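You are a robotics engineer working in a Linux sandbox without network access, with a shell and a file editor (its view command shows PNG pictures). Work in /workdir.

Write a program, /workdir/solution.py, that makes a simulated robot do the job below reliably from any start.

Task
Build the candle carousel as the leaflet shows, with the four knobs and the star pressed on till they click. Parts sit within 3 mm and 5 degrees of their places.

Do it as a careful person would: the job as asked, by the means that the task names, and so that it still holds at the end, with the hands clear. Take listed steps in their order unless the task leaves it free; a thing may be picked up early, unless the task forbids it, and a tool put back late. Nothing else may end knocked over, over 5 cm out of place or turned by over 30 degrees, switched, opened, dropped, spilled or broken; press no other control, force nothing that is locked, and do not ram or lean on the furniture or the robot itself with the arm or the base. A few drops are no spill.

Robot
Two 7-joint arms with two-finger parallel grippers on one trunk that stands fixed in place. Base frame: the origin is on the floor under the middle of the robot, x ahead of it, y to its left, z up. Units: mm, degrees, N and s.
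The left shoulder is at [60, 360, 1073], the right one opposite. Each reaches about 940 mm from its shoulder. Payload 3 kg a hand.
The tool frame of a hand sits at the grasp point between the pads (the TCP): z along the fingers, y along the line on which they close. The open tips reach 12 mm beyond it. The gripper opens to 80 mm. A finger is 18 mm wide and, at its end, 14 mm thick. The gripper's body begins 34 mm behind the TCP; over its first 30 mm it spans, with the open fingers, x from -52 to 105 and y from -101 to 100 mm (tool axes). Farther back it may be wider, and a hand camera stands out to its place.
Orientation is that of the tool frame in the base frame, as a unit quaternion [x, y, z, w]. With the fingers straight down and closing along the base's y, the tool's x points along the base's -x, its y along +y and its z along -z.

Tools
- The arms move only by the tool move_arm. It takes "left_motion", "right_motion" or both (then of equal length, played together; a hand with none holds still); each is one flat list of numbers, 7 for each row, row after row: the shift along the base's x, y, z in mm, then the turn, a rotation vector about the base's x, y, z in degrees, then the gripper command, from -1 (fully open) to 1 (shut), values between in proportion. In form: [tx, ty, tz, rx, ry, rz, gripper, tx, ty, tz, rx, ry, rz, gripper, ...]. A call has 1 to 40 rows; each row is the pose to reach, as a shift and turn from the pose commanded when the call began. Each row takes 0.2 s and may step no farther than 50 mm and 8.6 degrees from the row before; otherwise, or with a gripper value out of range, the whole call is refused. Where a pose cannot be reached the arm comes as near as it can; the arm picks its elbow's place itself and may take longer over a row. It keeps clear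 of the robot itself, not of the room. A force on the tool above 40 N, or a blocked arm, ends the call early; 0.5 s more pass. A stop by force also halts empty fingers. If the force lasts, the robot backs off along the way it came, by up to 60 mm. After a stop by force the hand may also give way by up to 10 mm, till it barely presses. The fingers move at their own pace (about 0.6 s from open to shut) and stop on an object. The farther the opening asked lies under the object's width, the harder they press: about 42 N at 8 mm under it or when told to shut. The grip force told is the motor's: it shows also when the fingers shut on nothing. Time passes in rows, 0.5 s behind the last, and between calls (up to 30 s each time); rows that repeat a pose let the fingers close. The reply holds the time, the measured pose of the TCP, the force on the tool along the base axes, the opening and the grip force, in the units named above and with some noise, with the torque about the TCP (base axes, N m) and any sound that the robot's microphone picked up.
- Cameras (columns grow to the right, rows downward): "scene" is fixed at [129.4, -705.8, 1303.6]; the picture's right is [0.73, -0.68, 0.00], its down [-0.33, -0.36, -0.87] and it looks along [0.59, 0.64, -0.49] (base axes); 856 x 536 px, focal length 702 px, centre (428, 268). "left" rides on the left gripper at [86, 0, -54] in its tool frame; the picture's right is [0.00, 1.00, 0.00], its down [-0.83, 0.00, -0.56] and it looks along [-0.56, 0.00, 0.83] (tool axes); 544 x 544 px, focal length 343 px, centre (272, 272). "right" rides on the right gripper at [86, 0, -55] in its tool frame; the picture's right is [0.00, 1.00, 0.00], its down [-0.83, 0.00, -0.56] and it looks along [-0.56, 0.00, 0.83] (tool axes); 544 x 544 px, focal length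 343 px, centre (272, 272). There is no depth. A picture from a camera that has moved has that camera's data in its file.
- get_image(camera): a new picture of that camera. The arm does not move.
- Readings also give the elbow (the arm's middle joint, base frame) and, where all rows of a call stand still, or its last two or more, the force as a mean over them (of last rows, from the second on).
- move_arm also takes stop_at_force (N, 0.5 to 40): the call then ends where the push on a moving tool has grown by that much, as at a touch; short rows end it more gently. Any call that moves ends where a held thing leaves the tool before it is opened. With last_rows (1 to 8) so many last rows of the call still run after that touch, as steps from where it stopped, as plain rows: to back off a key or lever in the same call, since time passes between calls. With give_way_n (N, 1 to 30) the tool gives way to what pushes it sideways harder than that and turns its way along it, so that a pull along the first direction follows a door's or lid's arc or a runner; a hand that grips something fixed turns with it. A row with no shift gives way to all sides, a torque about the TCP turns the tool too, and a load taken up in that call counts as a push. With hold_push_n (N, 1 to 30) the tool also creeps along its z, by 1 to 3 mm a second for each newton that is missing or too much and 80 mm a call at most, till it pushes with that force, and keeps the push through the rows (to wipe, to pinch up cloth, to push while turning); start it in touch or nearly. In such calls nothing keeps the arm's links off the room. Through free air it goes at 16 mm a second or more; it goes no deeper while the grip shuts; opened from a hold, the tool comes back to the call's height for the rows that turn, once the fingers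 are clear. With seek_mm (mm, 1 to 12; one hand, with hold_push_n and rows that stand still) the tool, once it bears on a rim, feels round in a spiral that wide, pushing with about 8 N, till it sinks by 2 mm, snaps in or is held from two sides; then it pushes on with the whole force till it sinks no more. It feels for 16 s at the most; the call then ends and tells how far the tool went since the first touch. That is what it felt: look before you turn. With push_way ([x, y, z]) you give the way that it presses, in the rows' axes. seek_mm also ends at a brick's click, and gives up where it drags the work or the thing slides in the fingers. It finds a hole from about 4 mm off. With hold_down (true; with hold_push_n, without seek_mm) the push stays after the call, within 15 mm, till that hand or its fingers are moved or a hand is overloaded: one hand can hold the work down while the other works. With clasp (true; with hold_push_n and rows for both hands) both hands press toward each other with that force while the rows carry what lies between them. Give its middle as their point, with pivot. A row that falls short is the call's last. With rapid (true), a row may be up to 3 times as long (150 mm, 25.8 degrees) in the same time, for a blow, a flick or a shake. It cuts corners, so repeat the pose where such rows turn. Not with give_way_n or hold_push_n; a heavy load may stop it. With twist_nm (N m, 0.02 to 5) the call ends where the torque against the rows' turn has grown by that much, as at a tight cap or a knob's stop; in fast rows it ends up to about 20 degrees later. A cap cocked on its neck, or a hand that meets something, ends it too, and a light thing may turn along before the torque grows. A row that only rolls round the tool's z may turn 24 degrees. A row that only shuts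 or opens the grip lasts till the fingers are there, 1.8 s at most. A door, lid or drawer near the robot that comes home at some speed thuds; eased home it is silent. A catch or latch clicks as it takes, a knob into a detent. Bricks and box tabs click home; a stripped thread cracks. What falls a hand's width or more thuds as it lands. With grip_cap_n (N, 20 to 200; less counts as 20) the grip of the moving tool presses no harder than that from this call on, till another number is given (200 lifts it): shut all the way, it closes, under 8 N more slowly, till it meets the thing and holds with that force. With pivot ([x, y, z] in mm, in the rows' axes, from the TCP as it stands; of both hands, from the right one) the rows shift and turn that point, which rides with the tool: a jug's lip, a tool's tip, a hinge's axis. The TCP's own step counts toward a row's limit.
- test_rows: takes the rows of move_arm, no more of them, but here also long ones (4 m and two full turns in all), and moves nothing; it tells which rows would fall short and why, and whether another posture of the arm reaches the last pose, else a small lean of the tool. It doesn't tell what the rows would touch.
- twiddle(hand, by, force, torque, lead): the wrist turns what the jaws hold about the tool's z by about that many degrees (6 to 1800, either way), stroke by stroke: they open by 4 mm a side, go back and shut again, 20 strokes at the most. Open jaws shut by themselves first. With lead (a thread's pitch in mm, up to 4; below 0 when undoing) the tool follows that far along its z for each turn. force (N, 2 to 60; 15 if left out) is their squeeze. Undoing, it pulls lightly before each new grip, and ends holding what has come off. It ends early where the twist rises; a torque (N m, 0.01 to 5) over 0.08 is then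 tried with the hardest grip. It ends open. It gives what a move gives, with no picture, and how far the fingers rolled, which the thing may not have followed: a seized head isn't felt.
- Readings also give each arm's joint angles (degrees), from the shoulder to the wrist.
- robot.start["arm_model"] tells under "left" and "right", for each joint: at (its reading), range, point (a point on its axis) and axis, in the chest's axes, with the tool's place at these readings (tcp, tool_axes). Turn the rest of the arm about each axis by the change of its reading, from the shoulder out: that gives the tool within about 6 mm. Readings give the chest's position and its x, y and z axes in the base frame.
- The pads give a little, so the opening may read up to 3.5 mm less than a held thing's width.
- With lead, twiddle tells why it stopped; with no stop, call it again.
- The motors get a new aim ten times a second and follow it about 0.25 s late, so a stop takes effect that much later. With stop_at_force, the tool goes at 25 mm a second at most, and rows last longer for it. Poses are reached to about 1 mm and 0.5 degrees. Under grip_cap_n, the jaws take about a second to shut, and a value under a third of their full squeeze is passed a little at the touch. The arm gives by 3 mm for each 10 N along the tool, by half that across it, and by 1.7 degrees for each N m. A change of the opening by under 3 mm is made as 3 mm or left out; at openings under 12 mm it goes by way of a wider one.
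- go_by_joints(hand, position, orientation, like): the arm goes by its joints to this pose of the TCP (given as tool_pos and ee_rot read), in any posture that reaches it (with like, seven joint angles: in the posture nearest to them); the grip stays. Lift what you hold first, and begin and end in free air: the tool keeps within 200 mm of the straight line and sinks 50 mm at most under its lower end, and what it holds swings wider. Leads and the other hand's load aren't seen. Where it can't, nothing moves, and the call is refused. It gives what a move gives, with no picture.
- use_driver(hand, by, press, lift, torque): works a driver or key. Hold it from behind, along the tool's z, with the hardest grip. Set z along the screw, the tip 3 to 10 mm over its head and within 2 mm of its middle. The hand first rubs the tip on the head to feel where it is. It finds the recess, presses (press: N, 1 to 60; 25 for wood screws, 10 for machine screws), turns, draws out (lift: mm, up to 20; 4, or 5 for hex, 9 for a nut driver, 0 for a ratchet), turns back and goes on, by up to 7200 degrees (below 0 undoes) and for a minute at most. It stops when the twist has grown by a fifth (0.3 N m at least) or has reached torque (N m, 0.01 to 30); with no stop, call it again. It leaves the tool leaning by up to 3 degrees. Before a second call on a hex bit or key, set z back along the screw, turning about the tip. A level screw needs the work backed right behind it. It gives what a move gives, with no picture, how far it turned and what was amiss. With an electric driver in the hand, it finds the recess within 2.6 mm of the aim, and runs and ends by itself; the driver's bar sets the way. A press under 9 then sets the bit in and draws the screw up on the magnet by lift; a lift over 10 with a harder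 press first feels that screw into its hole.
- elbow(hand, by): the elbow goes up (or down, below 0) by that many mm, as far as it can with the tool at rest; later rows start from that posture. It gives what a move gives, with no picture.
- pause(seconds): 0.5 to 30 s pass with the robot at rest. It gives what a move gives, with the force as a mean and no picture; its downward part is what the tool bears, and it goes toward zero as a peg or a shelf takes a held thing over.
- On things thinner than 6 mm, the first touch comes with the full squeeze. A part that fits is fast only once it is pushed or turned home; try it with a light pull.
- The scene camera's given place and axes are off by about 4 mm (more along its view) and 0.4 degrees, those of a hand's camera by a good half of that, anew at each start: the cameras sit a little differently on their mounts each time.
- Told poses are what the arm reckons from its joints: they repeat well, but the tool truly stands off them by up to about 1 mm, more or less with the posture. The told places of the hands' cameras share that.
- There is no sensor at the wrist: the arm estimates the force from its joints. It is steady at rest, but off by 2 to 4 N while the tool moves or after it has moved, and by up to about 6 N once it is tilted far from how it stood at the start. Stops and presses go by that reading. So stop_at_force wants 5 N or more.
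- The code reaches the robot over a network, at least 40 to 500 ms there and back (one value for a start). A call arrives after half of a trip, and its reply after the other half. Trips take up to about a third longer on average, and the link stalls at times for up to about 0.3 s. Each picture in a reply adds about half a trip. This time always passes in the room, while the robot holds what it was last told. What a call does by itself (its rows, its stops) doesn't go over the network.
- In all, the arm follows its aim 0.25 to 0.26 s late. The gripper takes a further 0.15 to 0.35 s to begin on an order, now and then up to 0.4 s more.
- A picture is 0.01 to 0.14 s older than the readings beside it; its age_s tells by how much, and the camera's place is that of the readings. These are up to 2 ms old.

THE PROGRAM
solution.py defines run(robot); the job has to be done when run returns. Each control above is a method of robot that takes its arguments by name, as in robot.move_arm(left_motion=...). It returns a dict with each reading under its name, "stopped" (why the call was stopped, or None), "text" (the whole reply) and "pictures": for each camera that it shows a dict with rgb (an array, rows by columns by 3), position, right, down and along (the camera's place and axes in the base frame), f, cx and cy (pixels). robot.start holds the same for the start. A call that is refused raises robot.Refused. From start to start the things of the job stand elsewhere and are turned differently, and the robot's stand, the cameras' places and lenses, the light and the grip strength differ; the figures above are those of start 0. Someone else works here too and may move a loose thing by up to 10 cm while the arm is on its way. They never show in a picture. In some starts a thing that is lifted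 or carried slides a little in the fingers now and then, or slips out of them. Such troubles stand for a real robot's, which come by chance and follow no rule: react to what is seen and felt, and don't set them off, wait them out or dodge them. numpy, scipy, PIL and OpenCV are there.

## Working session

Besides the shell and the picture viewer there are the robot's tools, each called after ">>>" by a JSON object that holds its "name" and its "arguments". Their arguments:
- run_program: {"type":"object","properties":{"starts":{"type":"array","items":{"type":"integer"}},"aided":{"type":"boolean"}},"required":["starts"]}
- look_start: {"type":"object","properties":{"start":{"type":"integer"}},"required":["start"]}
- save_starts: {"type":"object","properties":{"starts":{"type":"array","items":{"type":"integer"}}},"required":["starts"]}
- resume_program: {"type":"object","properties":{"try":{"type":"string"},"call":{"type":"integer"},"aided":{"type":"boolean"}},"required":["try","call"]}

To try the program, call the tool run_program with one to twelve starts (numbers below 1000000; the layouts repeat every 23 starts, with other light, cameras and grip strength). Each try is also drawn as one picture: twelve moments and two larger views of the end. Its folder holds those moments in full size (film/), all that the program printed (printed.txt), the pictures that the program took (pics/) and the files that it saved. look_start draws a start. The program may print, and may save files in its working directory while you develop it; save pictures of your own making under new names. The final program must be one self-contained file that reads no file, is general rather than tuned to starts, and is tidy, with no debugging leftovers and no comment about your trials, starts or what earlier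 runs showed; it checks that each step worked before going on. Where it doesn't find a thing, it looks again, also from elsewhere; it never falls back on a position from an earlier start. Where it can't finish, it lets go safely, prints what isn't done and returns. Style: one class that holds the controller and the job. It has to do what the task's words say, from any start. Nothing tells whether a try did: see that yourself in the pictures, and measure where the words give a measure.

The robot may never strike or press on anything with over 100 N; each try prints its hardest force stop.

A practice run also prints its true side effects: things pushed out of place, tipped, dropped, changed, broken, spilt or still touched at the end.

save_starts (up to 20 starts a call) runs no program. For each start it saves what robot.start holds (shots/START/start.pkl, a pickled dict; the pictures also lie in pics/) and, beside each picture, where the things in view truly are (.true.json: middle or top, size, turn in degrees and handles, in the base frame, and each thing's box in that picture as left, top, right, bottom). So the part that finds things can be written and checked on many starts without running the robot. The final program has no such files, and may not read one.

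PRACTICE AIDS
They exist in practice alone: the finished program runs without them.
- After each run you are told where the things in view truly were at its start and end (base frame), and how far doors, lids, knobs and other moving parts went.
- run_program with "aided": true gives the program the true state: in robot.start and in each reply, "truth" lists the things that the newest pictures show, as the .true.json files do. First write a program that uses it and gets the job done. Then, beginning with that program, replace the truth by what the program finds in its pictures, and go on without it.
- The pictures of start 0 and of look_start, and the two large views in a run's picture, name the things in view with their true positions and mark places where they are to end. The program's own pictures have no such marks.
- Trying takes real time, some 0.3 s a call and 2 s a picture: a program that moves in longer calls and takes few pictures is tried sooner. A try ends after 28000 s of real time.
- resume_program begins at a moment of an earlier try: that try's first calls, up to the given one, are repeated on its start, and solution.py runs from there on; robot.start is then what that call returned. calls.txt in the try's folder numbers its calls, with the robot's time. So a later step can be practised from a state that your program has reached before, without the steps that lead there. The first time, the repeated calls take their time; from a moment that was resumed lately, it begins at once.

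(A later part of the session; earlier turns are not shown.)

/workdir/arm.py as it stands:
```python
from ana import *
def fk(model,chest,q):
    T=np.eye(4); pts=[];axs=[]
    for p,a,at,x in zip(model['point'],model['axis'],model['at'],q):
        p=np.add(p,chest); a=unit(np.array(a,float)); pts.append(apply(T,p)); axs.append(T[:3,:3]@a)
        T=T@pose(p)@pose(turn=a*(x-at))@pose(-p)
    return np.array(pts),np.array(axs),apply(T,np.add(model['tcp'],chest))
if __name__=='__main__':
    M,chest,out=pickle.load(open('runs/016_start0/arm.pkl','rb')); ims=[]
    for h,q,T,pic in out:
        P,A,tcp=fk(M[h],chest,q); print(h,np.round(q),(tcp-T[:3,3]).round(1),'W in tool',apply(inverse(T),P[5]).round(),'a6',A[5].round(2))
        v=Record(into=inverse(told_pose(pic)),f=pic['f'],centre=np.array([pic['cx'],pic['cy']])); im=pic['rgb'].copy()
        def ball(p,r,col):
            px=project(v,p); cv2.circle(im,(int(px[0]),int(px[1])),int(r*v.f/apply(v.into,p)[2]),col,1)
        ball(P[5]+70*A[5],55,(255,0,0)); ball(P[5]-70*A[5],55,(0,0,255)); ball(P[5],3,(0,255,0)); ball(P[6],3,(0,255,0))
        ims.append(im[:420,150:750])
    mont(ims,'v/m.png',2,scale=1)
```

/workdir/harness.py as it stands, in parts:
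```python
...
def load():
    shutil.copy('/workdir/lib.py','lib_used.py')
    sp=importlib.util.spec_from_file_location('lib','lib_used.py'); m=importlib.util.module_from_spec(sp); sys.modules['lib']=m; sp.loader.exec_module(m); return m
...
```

View /workdir/v/m.png

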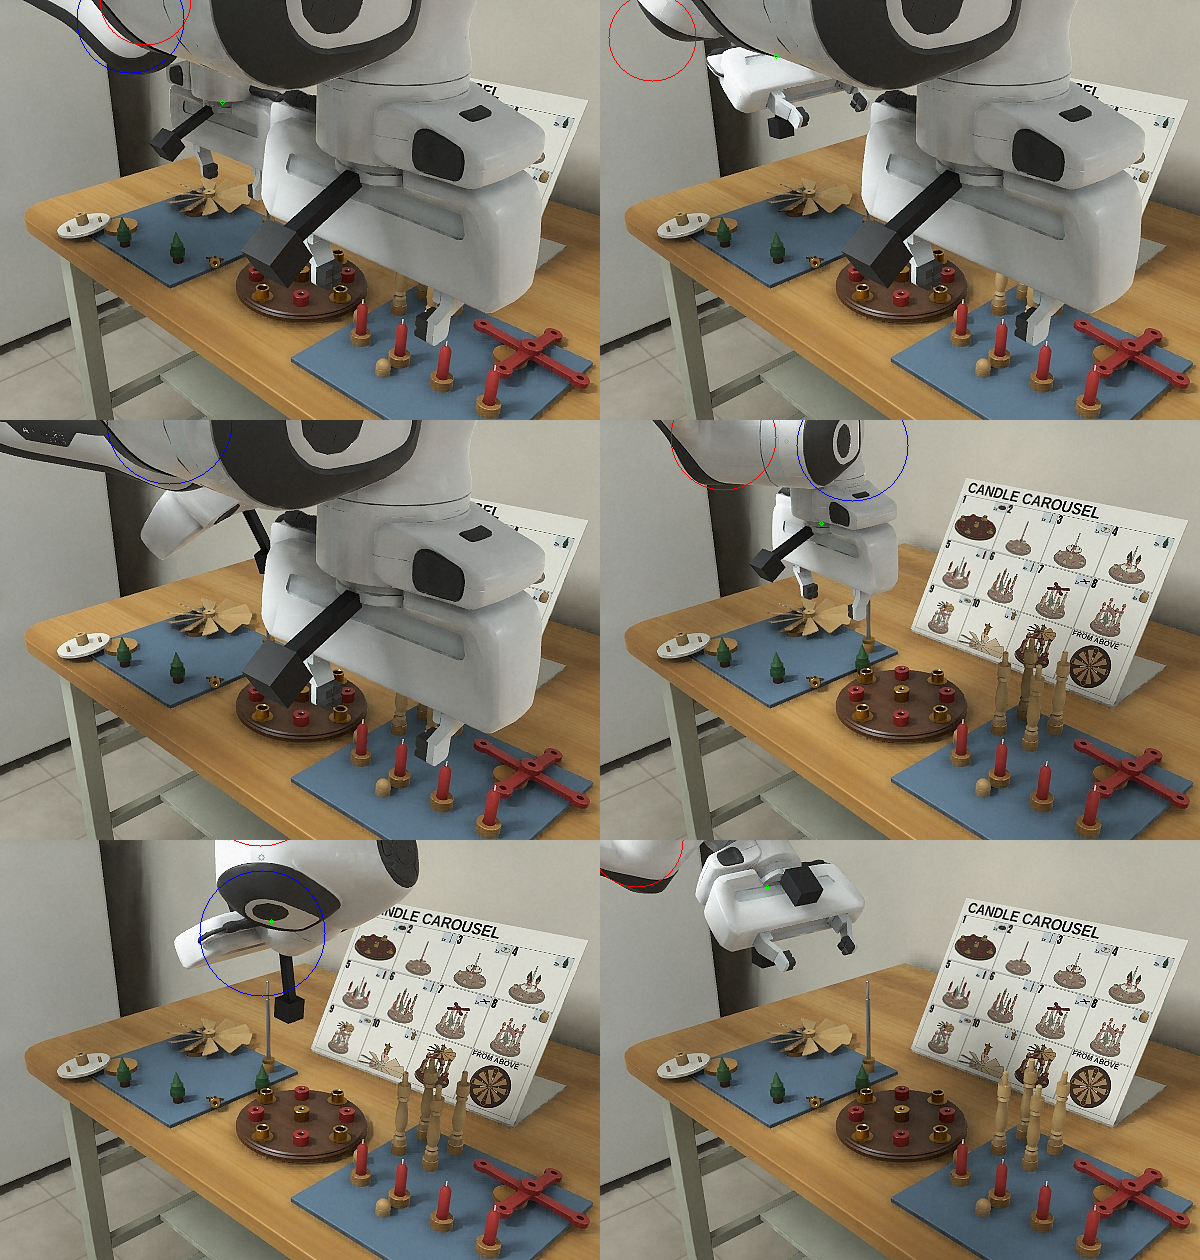

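```bash
cd /workdir; grep -h "forearm" runs/015_start10/log.txt | sed 's/.*-> //' | cut -c1-330; grep -l "leant\|blocked" runs/01[145]_*/log.txt; python - <<'EOF'
from arm import *
M,chest,out=pickle.load(open('runs/016_start0/arm.pkl','rb'))
for q in ([25,50,-20,93,-6,36,87],):
    P,A,t=fk(M['left'],chest,q); print(P.round(),A.round(2),t.round())
EOF
```

```text
[759.4, 290.2, 792.2] F[0.3, -0.6, -1.5] w45.4 j[27, 50, -22, 93, -2, 36, 85] stopped in row 27 (left hand): the arm was blocked (forearm on something outside); the commanded pose is now the measured one {'the left forearm leant on something, up to 44 N': '', 'hardest press of base, trunk or arm so far': '43 N'}
[759.1, 289.8, 794.4] F[-1.0, 0.0, -1.3] w45.1 j[33, 52, -28, 93, 6, 37, 80] stopped in row 27 (left hand): the arm was blocked (forearm on something outside); the commanded pose is now the measured one {'the left forearm leant on something, up to 45 N': '', 'hardest press of base, trunk or arm so far': '44 N'}
[568.9, 489.9, 990.0] F[0.4, -0.5, -0.7] w79.9 j[12, 2, -26, 129, 1, 49, -15]  {'the left forearm leant on something, up to 7 N': '', 'hardest press of base, trunk or arm so far': '44 N'}
[758.7, 290.2, 788.2] F[-1.2, -0.3, -2.0] w45.1 j[25, 50, -20, 92, -5, 36, 87] stopped in row 29 (left hand): the arm was blocked (forearm on something outside); the commanded pose is now the measured one {'the left forearm leant on something, up to 45 N': '', 'hardest press of base, trunk or arm so far': '44 N'}
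[569.7, 489.6, 988.3] F[0.1, -1.0, 0.1] w79.9 j[0, 2, -14, 129, 1, 49, -15]  {'the left forearm leant on something, up to 7 N': '', 'hardest press of base, trunk or arm so far': '44 N'}
[759.7, 288.4, 791.9] F[-1.3, -0.5, -2.2] w45.1 j[31, 51, -26, 92, 3, 36, 82] stopped in row 28 (left hand): the arm was blocked (forearm on something outside); the commanded pose is now the measured one {'the left forearm leant on something, up to 46 N': '', 'hardest press of base, trunk or arm so far': '45 N'}
[569.0, 489.9, 988.4] F[0.9, -1.1, -1.5] w79.9 j[8, 2, -23, 129, 1, 49, -15]  {'the left forearm leant on something, up to 8 N': '', 'hardest press of base, trunk or arm so far': '45 N'}
[758.8, 289.7, 790.5] F[-0.6, 0.3, -2.6] w45.1 j[25, 50, -20, 93, -6, 36, 87] stopped in row 28 (left hand): the arm was blocked (forearm on something outside); the commanded pose is now the measured one {'the left forearm leant on something, up to 45 N': '', 'hardest press of base, trunk or arm so far': '45 N'}
runs/015_start10/log.txt
[[  60.  360. 1073.]
 [  60.  360. 1073.]
 [ 279.  258. 1276.]
 [ 336.  262. 1217.]
 [ 648.  263.  978.]
 [ 648.  263.  978.]
 [ 744.  270.  878.]] [[ 0.    0.   -1.  ]
 [ 0.42  0.91  0.  ]
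 [-0.69  0.32 -0.64]
 [ 0.2   0.94  0.26]
 [-0.65 -0.07  0.75]
 [ 0.27  0.91  0.32]
 [-0.12 -0.3   0.95]] [756. 300. 784.]
```

```bash
cd /workdir && ls && wc -l src/*.py
```

```text
__pycache__
ana.py
arm.py
build.py
cam.py
dev.py
ds.py
dv.py
ed.py
exp_arm.py
exp_star.py
harness.py
lg.sh
lib.py
maxh.txt
mont.py
pics
pk.py
prm.py
rect.py
resume.json
runs
shots
solution.py
src
src_ctx2
src_ctx3
src_ctx4
src_ctx5
start0
stub.py
sv.py
t1.py
t10.py
t11.py
t12.py
t13.py
t14.py
t2.py
t20.py
t21.py
t22.py
t23.py
t24.py
t25.py
t26.py
t27.py
t28.py
t29.py
t3.py
t30.py
t31.py
t32.py
t33.py
t34.py
t35.py
t36.py
t37.py
t38.py
t4.py
t40.py
t41.py
t42.py
t43.py
t44.py
t5.py
t6.py
t7.py
t8.py
t9.py
tab.py
v
   78 src/a_head.py
  145 src/b_shapes.py
  170 src/c_parts.py
  172 src/d_vision.py
  206 src/e_search.py
  289 src/f_room.py
  597 src/g_job.py
 1657 total
```

```bash
cd /workdir && cat src/a_head.py src/b_shapes.py src/c_parts.py
```

```text
"""Builds the candle carousel in the order of its leaflet.

Parts are found by colour in the hand cameras' pictures and measured by fitting their outlines.
Grasps and ways are chosen for clearance against a model of everything on the table.
Lengths are in mm, angles in degrees, and a pose is a 4 x 4 matrix.
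"""
from functools import lru_cache
from itertools import product
from types import SimpleNamespace as Record

import cv2
import numpy as np
from scipy import ndimage
from scipy.spatial.transform import Rotation

UP = np.array([0.0, 0.0, 1.0])


# ---------------------------------------------------------------- poses

def pose(place=(0, 0, 0), turn=(0, 0, 0)):
    """A pose from a place and a rotation vector (or rotation matrix)."""
    out = np.eye(4)
    out[:3, 3] = place
    out[:3, :3] = turn if np.ndim(turn) == 2 else cv2.Rodrigues(np.radians(np.array(turn, float)))[0]
    return out


def inverse(a):
    return np.linalg.inv(a)


def apply(a, points):
    return np.asarray(points, float) @ a[:3, :3].T + a[:3, 3]


def shifted(a, by):
    return pose(a[:3, 3] + by, a[:3, :3])


def turn_of(matrix):
    return Rotation.from_matrix(matrix[:3, :3]).as_rotvec(degrees=True)


def unit(v):
    return v / np.maximum(np.linalg.norm(v, axis=-1, keepdims=True), 1e-9)


def length(v):
    return float(np.linalg.norm(v))


def angle(a, b):
    return float(np.degrees(np.arccos(np.clip(unit(a) @ unit(b), -1, 1))))


def heading(v):
    return float(np.degrees(np.arctan2(v[1], v[0])))


def toward(azimuth):
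    return np.array([np.cos(np.radians(azimuth)), np.sin(np.radians(azimuth)), 0.0])


def wrap(degrees):
    return (degrees + 180) % 360 - 180


def swing(a, b):
    """The shortest rotation (as a vector) that takes direction a to b."""
    axis = np.cross(a, b)
    return unit(axis if length(axis) > 1e-6 else np.cross(a, [0.6, 0.8, 0.0])) * angle(a, b)


def standing(place, yaw=0.0):
    return pose(place, (0, 0, yaw))


# ---------------------------------------------------------------- shapes

CELL, RIM = 0.25, 12.0


def distance_table(outline):
    """Signed distances to a polygon on a grid, and the grid's corner."""
    corner = outline.min(0) - RIM
    size = np.ceil((outline.max(0) + RIM - corner) / CELL).astype(int) + 1
    inside = np.zeros(size[::-1], np.uint8)
    cv2.fillPoly(inside, [np.round((outline - corner) / CELL * 16).astype(np.int32)], 1, shift=4)
    table = cv2.distanceTransform(1 - inside, cv2.DIST_L2, 5) - cv2.distanceTransform(inside, cv2.DIST_L2, 5)
    return (table + 1) * CELL, corner


def along(a, b, step):
    count = max(int(round(length(b - a) / step)), 1)
    return a + np.outer((np.arange(count) + 0.5) / count, b - a)


def edge_rows(points, tangent, side_a, side_b, span):
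    """Edge samples: point, tangent, the normals of the two faces that meet there, length stood for."""
    columns = [np.broadcast_to(c, points.shape) for c in (points, tangent, side_a, side_b)]
    return np.column_stack(columns + [np.full(len(points), span)])


def lathe(profile, colour, at=(0, 0, 0), step=1.5):
    """A turned piece; profile lists (radius, height) from the bottom outward and up."""
    profile = np.array(profile, float)
    sides = unit(np.diff(profile, axis=0))
    normals = sides[:, ::-1] * [1, -1]

    def ring(radius, height, angles):
        return np.column_stack([radius * np.cos(angles), radius * np.sin(angles), np.full(len(angles), height)])

    rows, skin = [], []
    for i, (a, b) in enumerate(zip(profile, profile[1:])):
        count = int(np.clip(2 * np.pi * max(a[0], b[0]) / step, 32, 240))
        angles, half = np.arange(count) * 2 * np.pi / count, np.pi / count
        if abs(sides[i, 1]) > 0.05:
            for point in along(a, b, step):
                rows.append(edge_rows(ring(*point, angles), ring(*sides[i], angles), ring(*normals[i], angles - half),
                                      ring(*normals[i], angles + half), min(length(b - a), step)))
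        if i and normals[i - 1] @ sides[i] < 0:
            rows.append(edge_rows(ring(*a, angles), ring(1, 0, angles + np.pi / 2), ring(*normals[i - 1], angles),
                                  ring(*normals[i], angles), a[0] * 2 * half))
        spacing = 4.0 if profile[:, 0].max() < 30 else 7.0
        for point in along(a, b, spacing) if length(b - a) < 2 else np.vstack([along(a, b, spacing), b]):
            count = max(int(2 * np.pi * point[0] / spacing), 5)
            skin.append(ring(*point, np.arange(count) * 2 * np.pi / count))
    whole = np.vstack([profile, profile[::-1] * [-1, 1]]) if profile[0, 0] == 0 else profile
    return make_piece(rows, skin, whole, None, colour, pose(at))


def plate(outline, low, high, colour, frame=None, step=1.5):
    """A flat piece; outline runs anticlockwise in its frame's x and y, low and high bound its z."""
    outline = np.array(outline, float)
    corners = np.column_stack([outline, np.zeros(len(outline))])
    sides = unit(np.roll(corners, -1, 0) - corners)
    normals = np.cross(sides, UP)
    rows, skin = [], []
    for i, (a, b) in enumerate(zip(corners, np.roll(corners, -1, 0))):
        for height, face in ((low, -UP), (high, UP)):
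            points = along(a, b, step) + height * UP
            rows.append(edge_rows(points, sides[i], normals[i], face, length(b - a) / len(points)))
            skin.append(along(a, b, 5.0) + height * UP)
        if normals[i - 1] @ sides[i] < 0:
            rows.append(edge_rows(along(a + low * UP, a + high * UP, step), UP, normals[i - 1], normals[i], step))
    grid = np.mgrid[tuple(slice(a, b, 7.0) for a, b in zip(outline.min(0), outline.max(0)))].reshape(2, -1).T
    skin += [[[*p, high]] for p in grid if cv2.pointPolygonTest(outline.astype(np.float32), tuple(p), False) > 0]
    return make_piece(rows, skin, outline, (low, high), colour, np.eye(4) if frame is None else frame)


def make_piece(rows, skin, outline, bounds, colour, frame):
    table, corner = distance_table(outline)
    return moved(Record(rows=np.vstack(rows), skin=np.vstack(skin), table=table, corner=corner, bounds=bounds,
                        colour=colour, into=np.eye(4)), frame)


def moved(piece, frame):
    rows = piece.rows.copy()
    rows[:, :12] = (rows[:, :12].reshape(-1, 3) @ frame[:3, :3].T).reshape(-1, 12)
    rows[:, :3] += frame[:3, 3]
    return Record(**dict(vars(piece), rows=rows, skin=apply(frame, piece.skin), into=piece.into @ inverse(frame)))


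def make_shape(*pieces):
    """Joins pieces, leaving out flush seams and whatever lies inside another piece."""
    shape = Record(pieces=pieces)
    rows = np.vstack([np.column_stack([p.rows, np.full(len(p.rows), COLOURS.index(p.colour))]) for p in pieces])
    beyond = np.sort([distance(shape, rows[:, :3] + 0.8 * rows[:, k:k + 3]) for k in (6, 9)], axis=0)
    seam = (abs(beyond[0]) < 0.3) & (beyond[1] > 0.3)
    rows = rows[(distance(shape, rows[:, :3]) > -0.4) & ~seam]
    skin = np.vstack([p.skin for p in pieces])
    shape.skin = skin[distance(shape, skin) > -0.4]
    shape.point, shape.tangent, shape.side_a, shape.side_b = rows[:, :12].reshape(-1, 4, 3).transpose(1, 0, 2).copy()
    shape.span, shape.colour = rows[:, 12], rows[:, 13].astype(int)
    shape.sharp = (shape.side_a * shape.side_b).sum(1) < 0.85
    shape.middle = (skin.min(0) + skin.max(0)) / 2
    shape.radius = np.linalg.norm(skin - shape.middle, axis=1).max() + 1
    return shape


def distance(shape, points):
    """Signed distance from points in the shape's frame to its surface."""
    best = np.full(len(points), 1e3)
    for piece in shape.pieces:
        local = apply(piece.into, points)
        flat = local[:, :2] if piece.bounds else np.column_stack([np.hypot(local[:, 0], local[:, 1]), local[:, 2]])
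        cells = (flat - piece.corner) / CELL
        kept = np.clip(np.round(cells), 0, np.array(piece.table.shape[::-1]) - 1).astype(int)
        beyond = np.hypot(*(cells - kept).T) * CELL
        here = piece.table[kept[:, 1], kept[:, 0]] + np.where(beyond > CELL, 0.7 * beyond, 0)
        if piece.bounds:
            here = np.maximum(here, np.maximum(piece.bounds[0] - local[:, 2], local[:, 2] - piece.bounds[1]))
        best = np.minimum(best, here)
    return best


def hidden(shape, points, eye, margin):
    """Which points the shape hides from the eye (all in the shape's frame)."""
    way = unit(eye - points)
    nearest = ((shape.middle - points) * way).sum(1)
    room = shape.radius ** 2 - ((shape.middle - points) ** 2).sum(1) + nearest ** 2
    half = np.sqrt(np.maximum(room, 0))
    gone, end = np.maximum(nearest - half, 0.8), np.minimum(nearest + half, np.linalg.norm(eye - points, axis=1))
    out = np.zeros(len(points), bool)
    live = np.flatnonzero(gone < end)
    for count in range(30):
        if not len(live):
            break
        gap = distance(shape, points[live] + gone[live, None] * way[live])
        out[live[gap < margin]] = True
        gone[live] += np.maximum(gap, 1.0 + 0.15 * count)
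        live = live[(gap >= margin) & (gone[live] < end[live])]
    return out


def arc(centre, radius, first, last, count):
    angles = np.radians(np.linspace(first, last, count))
    return [(centre[0] + radius * np.cos(a), centre[1] + radius * np.sin(a)) for a in angles]


def tube(inner, outer, low, high, colour, at=(0, 0, 0)):
    return lathe([(inner, low), (outer, low), (outer, high), (inner, high)] + [(inner, low)] * (inner > 0), colour, at)


# ---------------------------------------------------------------- the parts and the hand

TABLE, MAT = 740.0, 8.0

# Middle and half width of each colour in saturation, hue and brightness.
TONES = {
    "any": ((0, 0, 0), (99, 99, 99)),
    "red": ((1.00, -0.80, 4.0), (0.60, 0.52, 9.0)),
    "green": ((-0.03, 0.72, 4.0), (0.32, 0.45, 9.0)),
    "white": ((0.06, 0.06, 5.3), (0.22, 0.16, 0.7)),
    "steel": ((0.10, 0.06, 4.5), (0.32, 0.20, 9.0)),
    "dark": ((0.07, 0.05, 3.5), (0.40, 0.30, 1.1)),
    "wood": ((0.56, 0.21, 4.5), (0.15, 0.14, 9.0)),
    "brass": ((1.55, 0.73, 4.5), (0.88, 0.45, 9.0)),
    "brown": ((0.55, -0.05, 4.0), (0.28, 0.15, 9.0)),
    "blue": ((-0.34, 0.08, 4.0), (0.20, 0.18, 9.0)),
    "table": ((0.76, 0.25, 4.5), (0.20, 0.15, 9.0)),
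}
COLOURS = list(TONES)

PILLAR_RING, CANDLE_RING, PEG_RING = 70.7, 82.0, 33.2


def base_shape():
    disc = lathe([(0, 0), (101, 0), (101, 16), (99, 18), (0, 18)], "brown")
    bush = [(0, 18), (11.75, 18), (11.75, 36), (4.8, 36), (3.3, 34.5), (3.3, 19), (0, 19)]
    socket = [(0, 18), (12, 18), (12, 33.5), (5.8, 33.5), (4.3, 32), (4.3, 18.5), (0, 18.5)]
    cup = [(0, 18), (16, 18), (16, 20), (10.3, 20), (10.3, 34.5), (8.3, 34.5), (7.3, 33.5), (7.3, 20), (0, 20)]
    return make_shape(disc, lathe(bush, "brass"),
                      *[lathe(socket, "red", PILLAR_RING * toward(45 + 90 * k)) for k in range(4)],
                      *[lathe(cup, "brass", CANDLE_RING * toward(90 * k)) for k in range(4)])


def spindle_shape():
    shaft = [(0, 0), (2, 0), (3, 1), (3, 16), (4, 16), (4, 131), (2.7, 132), (2.7, 164.5), (1.5, 166), (0, 166)]
    return make_shape(tube(0, 11, 16, 22, "brass"), lathe(shaft, "steel"))


def turntable_shape():
    peg = [(0, 6), (3, 6), (3, 16), (2, 17), (0, 17)]
    return make_shape(lathe([(4.5, 1.5), (6, 0), (48.6, 0), (48.6, 6), (4.5, 6)], "white"), tube(4.5, 10, 6, 26, "wood"),
                      *[lathe(peg, "wood", PEG_RING * toward(120 * k)) for k in range(3)])


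def tree_shape():
    trunk = [(0, 11), (3.4, 11), (3.4, 1.2), (4.6, 0), (8.8, 0), (8.8, 13), (0, 13)]
    crown = [(0, 13), (12.5, 13), (12.5, 23), (7, 25.5), (10, 25.5), (10, 33), (3.75, 37), (7.4, 37), (0.4, 54), (0, 54)]
    return make_shape(lathe(crown, "green"), lathe(trunk, "brown"))


def candle_shape():
    return make_shape(lathe([(0, 0), (6, 0), (7, 1), (7, 53.5), (3, 60), (0, 60)], "red"))


def pillar_shape():
    return make_shape(lathe([(0, 0), (3, 0), (4, 1), (4, 14), (9, 14), (9, 24), (6, 27.25), (8.5, 31), (6, 34.5),
                             (9, 50), (8.25, 66), (6, 82), (8.5, 86), (6, 90), (9, 93), (9, 109), (4, 109), (4, 127),
                             (3, 128), (0, 128)], "wood"))


def brace_shape():
    arm = [(10, -7.5), (64, -7.5), (64, 7.5), (10, 7.5)]
    return make_shape(tube(4.8, 14, 0, 16, "red"),
                      *[tube(4.4, 11.5, 0, 8, "red", PILLAR_RING * toward(90 * k)) for k in range(4)],
                      *[plate(arm, 0, 8, "red", standing((0, 0, 0), 90 * k)) for k in range(4)])


def knob_shape():
    dome = [(9.6 * np.cos(a), 10.3 + 10.6 * np.sin(a)) for a in np.radians(np.arange(0, 90, 15))]
    return make_shape(lathe([(0, 9), (4.3, 9), (4.3, 1.2), (5.4, 0), (9.6, 0), *dome, (0, 20.9)], "wood"))


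def fan_shape():
    blade = [(10, -3), (79.7, -16.2), (82.5, -13.5), (82.5, 13.5), (79.7, 16.2), (10, 3)]
    return make_shape(tube(2.8, 11.5, 0, 22, "wood"),
                      *[plate(blade, -1, 1, "wood", standing((0, 0, 12.2), 36 * k) @ pose(turn=(20, 0, 0)))
                        for k in range(10)])


def star_shape():
    """Its middle is that of the plate, about which it looks nearly the same in five turns."""
    points = [(6.6 if k % 2 else 15.7) * toward(90 + 36 * k)[:2] for k in range(10)]
    shape = make_shape(lathe([(0, 9), (2.9, 9), (2.9, 1.2), (4.1, 0), (7.3, 0), (7.8, 0.5), (7.8, 13), (0, 18)], "brass"),
                       plate(points, -1.6, 1.6, "brass", pose((0, 0, 24), (90, 0, 0))))
    shape.middle, shape.radius = 24 * UP, 26.0
    return shape


def grip(at, width, dip, turns=24, azimuths=(0,)):
    """A way to hold a part: the point between the pads, the width there, how far below it the fingers reach,
    in how many like places round the part it is found, and the ways in which the fingers may point there."""
    return Record(at=np.array(at, float), width=width, dips=np.atleast_1d(dip), turns=turns, azimuths=azimuths)


def lying_grip(height, width, dip, turns=24):
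    return grip((0, 0, height), width, dip, turns, (90, 270))


def part(shape, host, seats, entry, upright, lying=None, tilts=(0,), period=0, lean=2.0, topples=None, holder=None,
         yaws=24, clicks=False):
    """A kind of part.

    host: the kind that it goes on. seats: its places on the base (for trees, on the turntable).
    entry: how far it goes down from where it meets the host. upright, lying: its grips. tilts: how it may rest.
    period: the turn after which it looks the same (0 if round). lean: how far it may lean when upright.
    topples: the lean up to which it rights itself (None if it cannot stand). holder: the cup that it comes in.
    yaws: in how many turns it may sit in its seat."""
    return Record(shape=shape, host=host, seats=seats, entry=entry, upright=upright, lying=lying, tilts=tilts,
                  period=period, lean=lean, topples=topples, holder=holder, yaws=yaws, clicks=clicks,
                  pushes=(20, 30) if clicks else (13,))


def ring_of(count, radius, height, first=0.0):
    return [pose(radius * toward(first + 360 * k / count) + height * UP) for k in range(count)]


def holder_shape(radius, height, bore):
    return make_shape(tube(bore, radius, -2, height - 2, "table"))


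PARTS = {
    "base": part(base_shape(), None, [np.eye(4)], 0, grip((0, 0, 29), 23.5, 8, 4, (0, 22, 45, 67)), period=90, lean=0.02),
    "spindle": part(spindle_shape(), "base", ring_of(1, 0, 20), 16, grip((0, 0, 145), 5.4, 10), lying_grip(115, 8, 3),
                    (0, 93), holder=holder_shape(10, 16, 3.5)),
    "turntable": part(turntable_shape(), "spindle", ring_of(1, 0, 42), 144,
                      grip((PEG_RING, 0, 12), 6, 4.5, 3, (150, 165, 180, 195, 210)), period=120, lean=8, topples=0),
    "tree": part(tree_shape(), "turntable", ring_of(3, PEG_RING, 6), 11, grip((0, 0, 18), 25, 4),
                 lying_grip(20, 25, (10, 7)), (0, 92), topples=8),
    "candle": part(candle_shape(), "base", ring_of(4, CANDLE_RING, 21), 14, grip((0, 0, 44), 14, 9),
                   lying_grip(42, 14, 5.5), (0, 90), topples=0, holder=holder_shape(14, 14, 7.5)),
    "pillar": part(pillar_shape(), "base", ring_of(4, PILLAR_RING, 20, 45), 14, grip((0, 0, 101), 18, 8),
                   lying_grip(101, 18, 7), (0, 90), holder=holder_shape(11, 16, 4.5)),
    "brace": part(brace_shape(), "pillar", [standing((0, 0, 129), 45)], 60, grip((42, 0, 4), 15, (6, 2.5), 4, (0, 180)),
                  period=90, lean=6, topples=0, yaws=4),
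    "knob": part(knob_shape(), "brace", ring_of(4, PILLAR_RING, 137, 45), 11, grip((0, 0, 6), 19, 4.3),
                 lying_grip(11, 19, 8.7), (0, 28, 90, 152, 180), topples=16, clicks=True),
    "fan": part(fan_shape(), "spindle", ring_of(1, 0, 154), 33, grip((0, 0, 19), 23, 2.5, 10, (0, 18)),
                period=36, lean=6, topples=0),
    "star": part(star_shape(), "fan", ring_of(1, 0, 176.5), 11, grip((0, 0, 26), 3.5, 7, 2),
                 lying_grip(29.5, 29.5, 2.5, 1), (0, 101), period=180, topples=9, clicks=True),
}

DOWN = pose(turn=(0, 180, 0))
CAMERA = pose((85.7, 0, -54), (0, -34.24, 0)) @ pose(turn=(0, 0, 90))


def pad_edges(opening):
    """The straight edges of both finger pads that the hand's camera sees, in the tool frame."""
    rows = []
    for side in (1, -1):
        for a, b, out in (((8.7, 9, 10.0), (8.7, 3, 10.0), UP), ((10.16, 9.3, -5), (10.16, 9.3, 7), (0, side, 0)),
                          ((6, 7.98, -6.46), (-7, 7.98, -6.46), (0, side, 0)),
                          ((-8.7, 9.5, -5.33), (-8.7, 3, -5.33), (-1, 0, 0))):
            a, b = (np.add(end, (0, opening / 2, 0)) * (1, side, 1) for end in (a, b))
            eye, out = unit(CAMERA[:3, 3] - a), 0.1 * np.array(out)
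            rows.append(edge_rows(along(a, b, 0.7), unit(b - a), out + eye, out - eye, 0.7))
    rows = np.vstack(rows)
    return Record(pieces=(), point=rows[:, :3], tangent=rows[:, 3:6], side_a=rows[:, 6:9], side_b=rows[:, 9:12],
                  span=rows[:, 12], colour=np.full(len(rows), COLOURS.index("dark")), sharp=np.ones(len(rows), bool))


@lru_cache(None)
def fingers(opening):
    """Both fingers in the tool frame."""
    pad, shank = [(0, -7), (15, -7), (14, 12), (0, 12)], [(7, -7), (17, -40), (29, -40), (15, -7)]
    frame = pose(turn=[[0, 0, 1], [1, 0, 0], [0, 1, 0]])
    return make_shape(*[plate(np.add(outline, (opening / 2, 0))[::side] * (side, 1), -10.5, 10.5, "any", frame)
                        for side in (1, -1) for outline in (pad, shank)])
```

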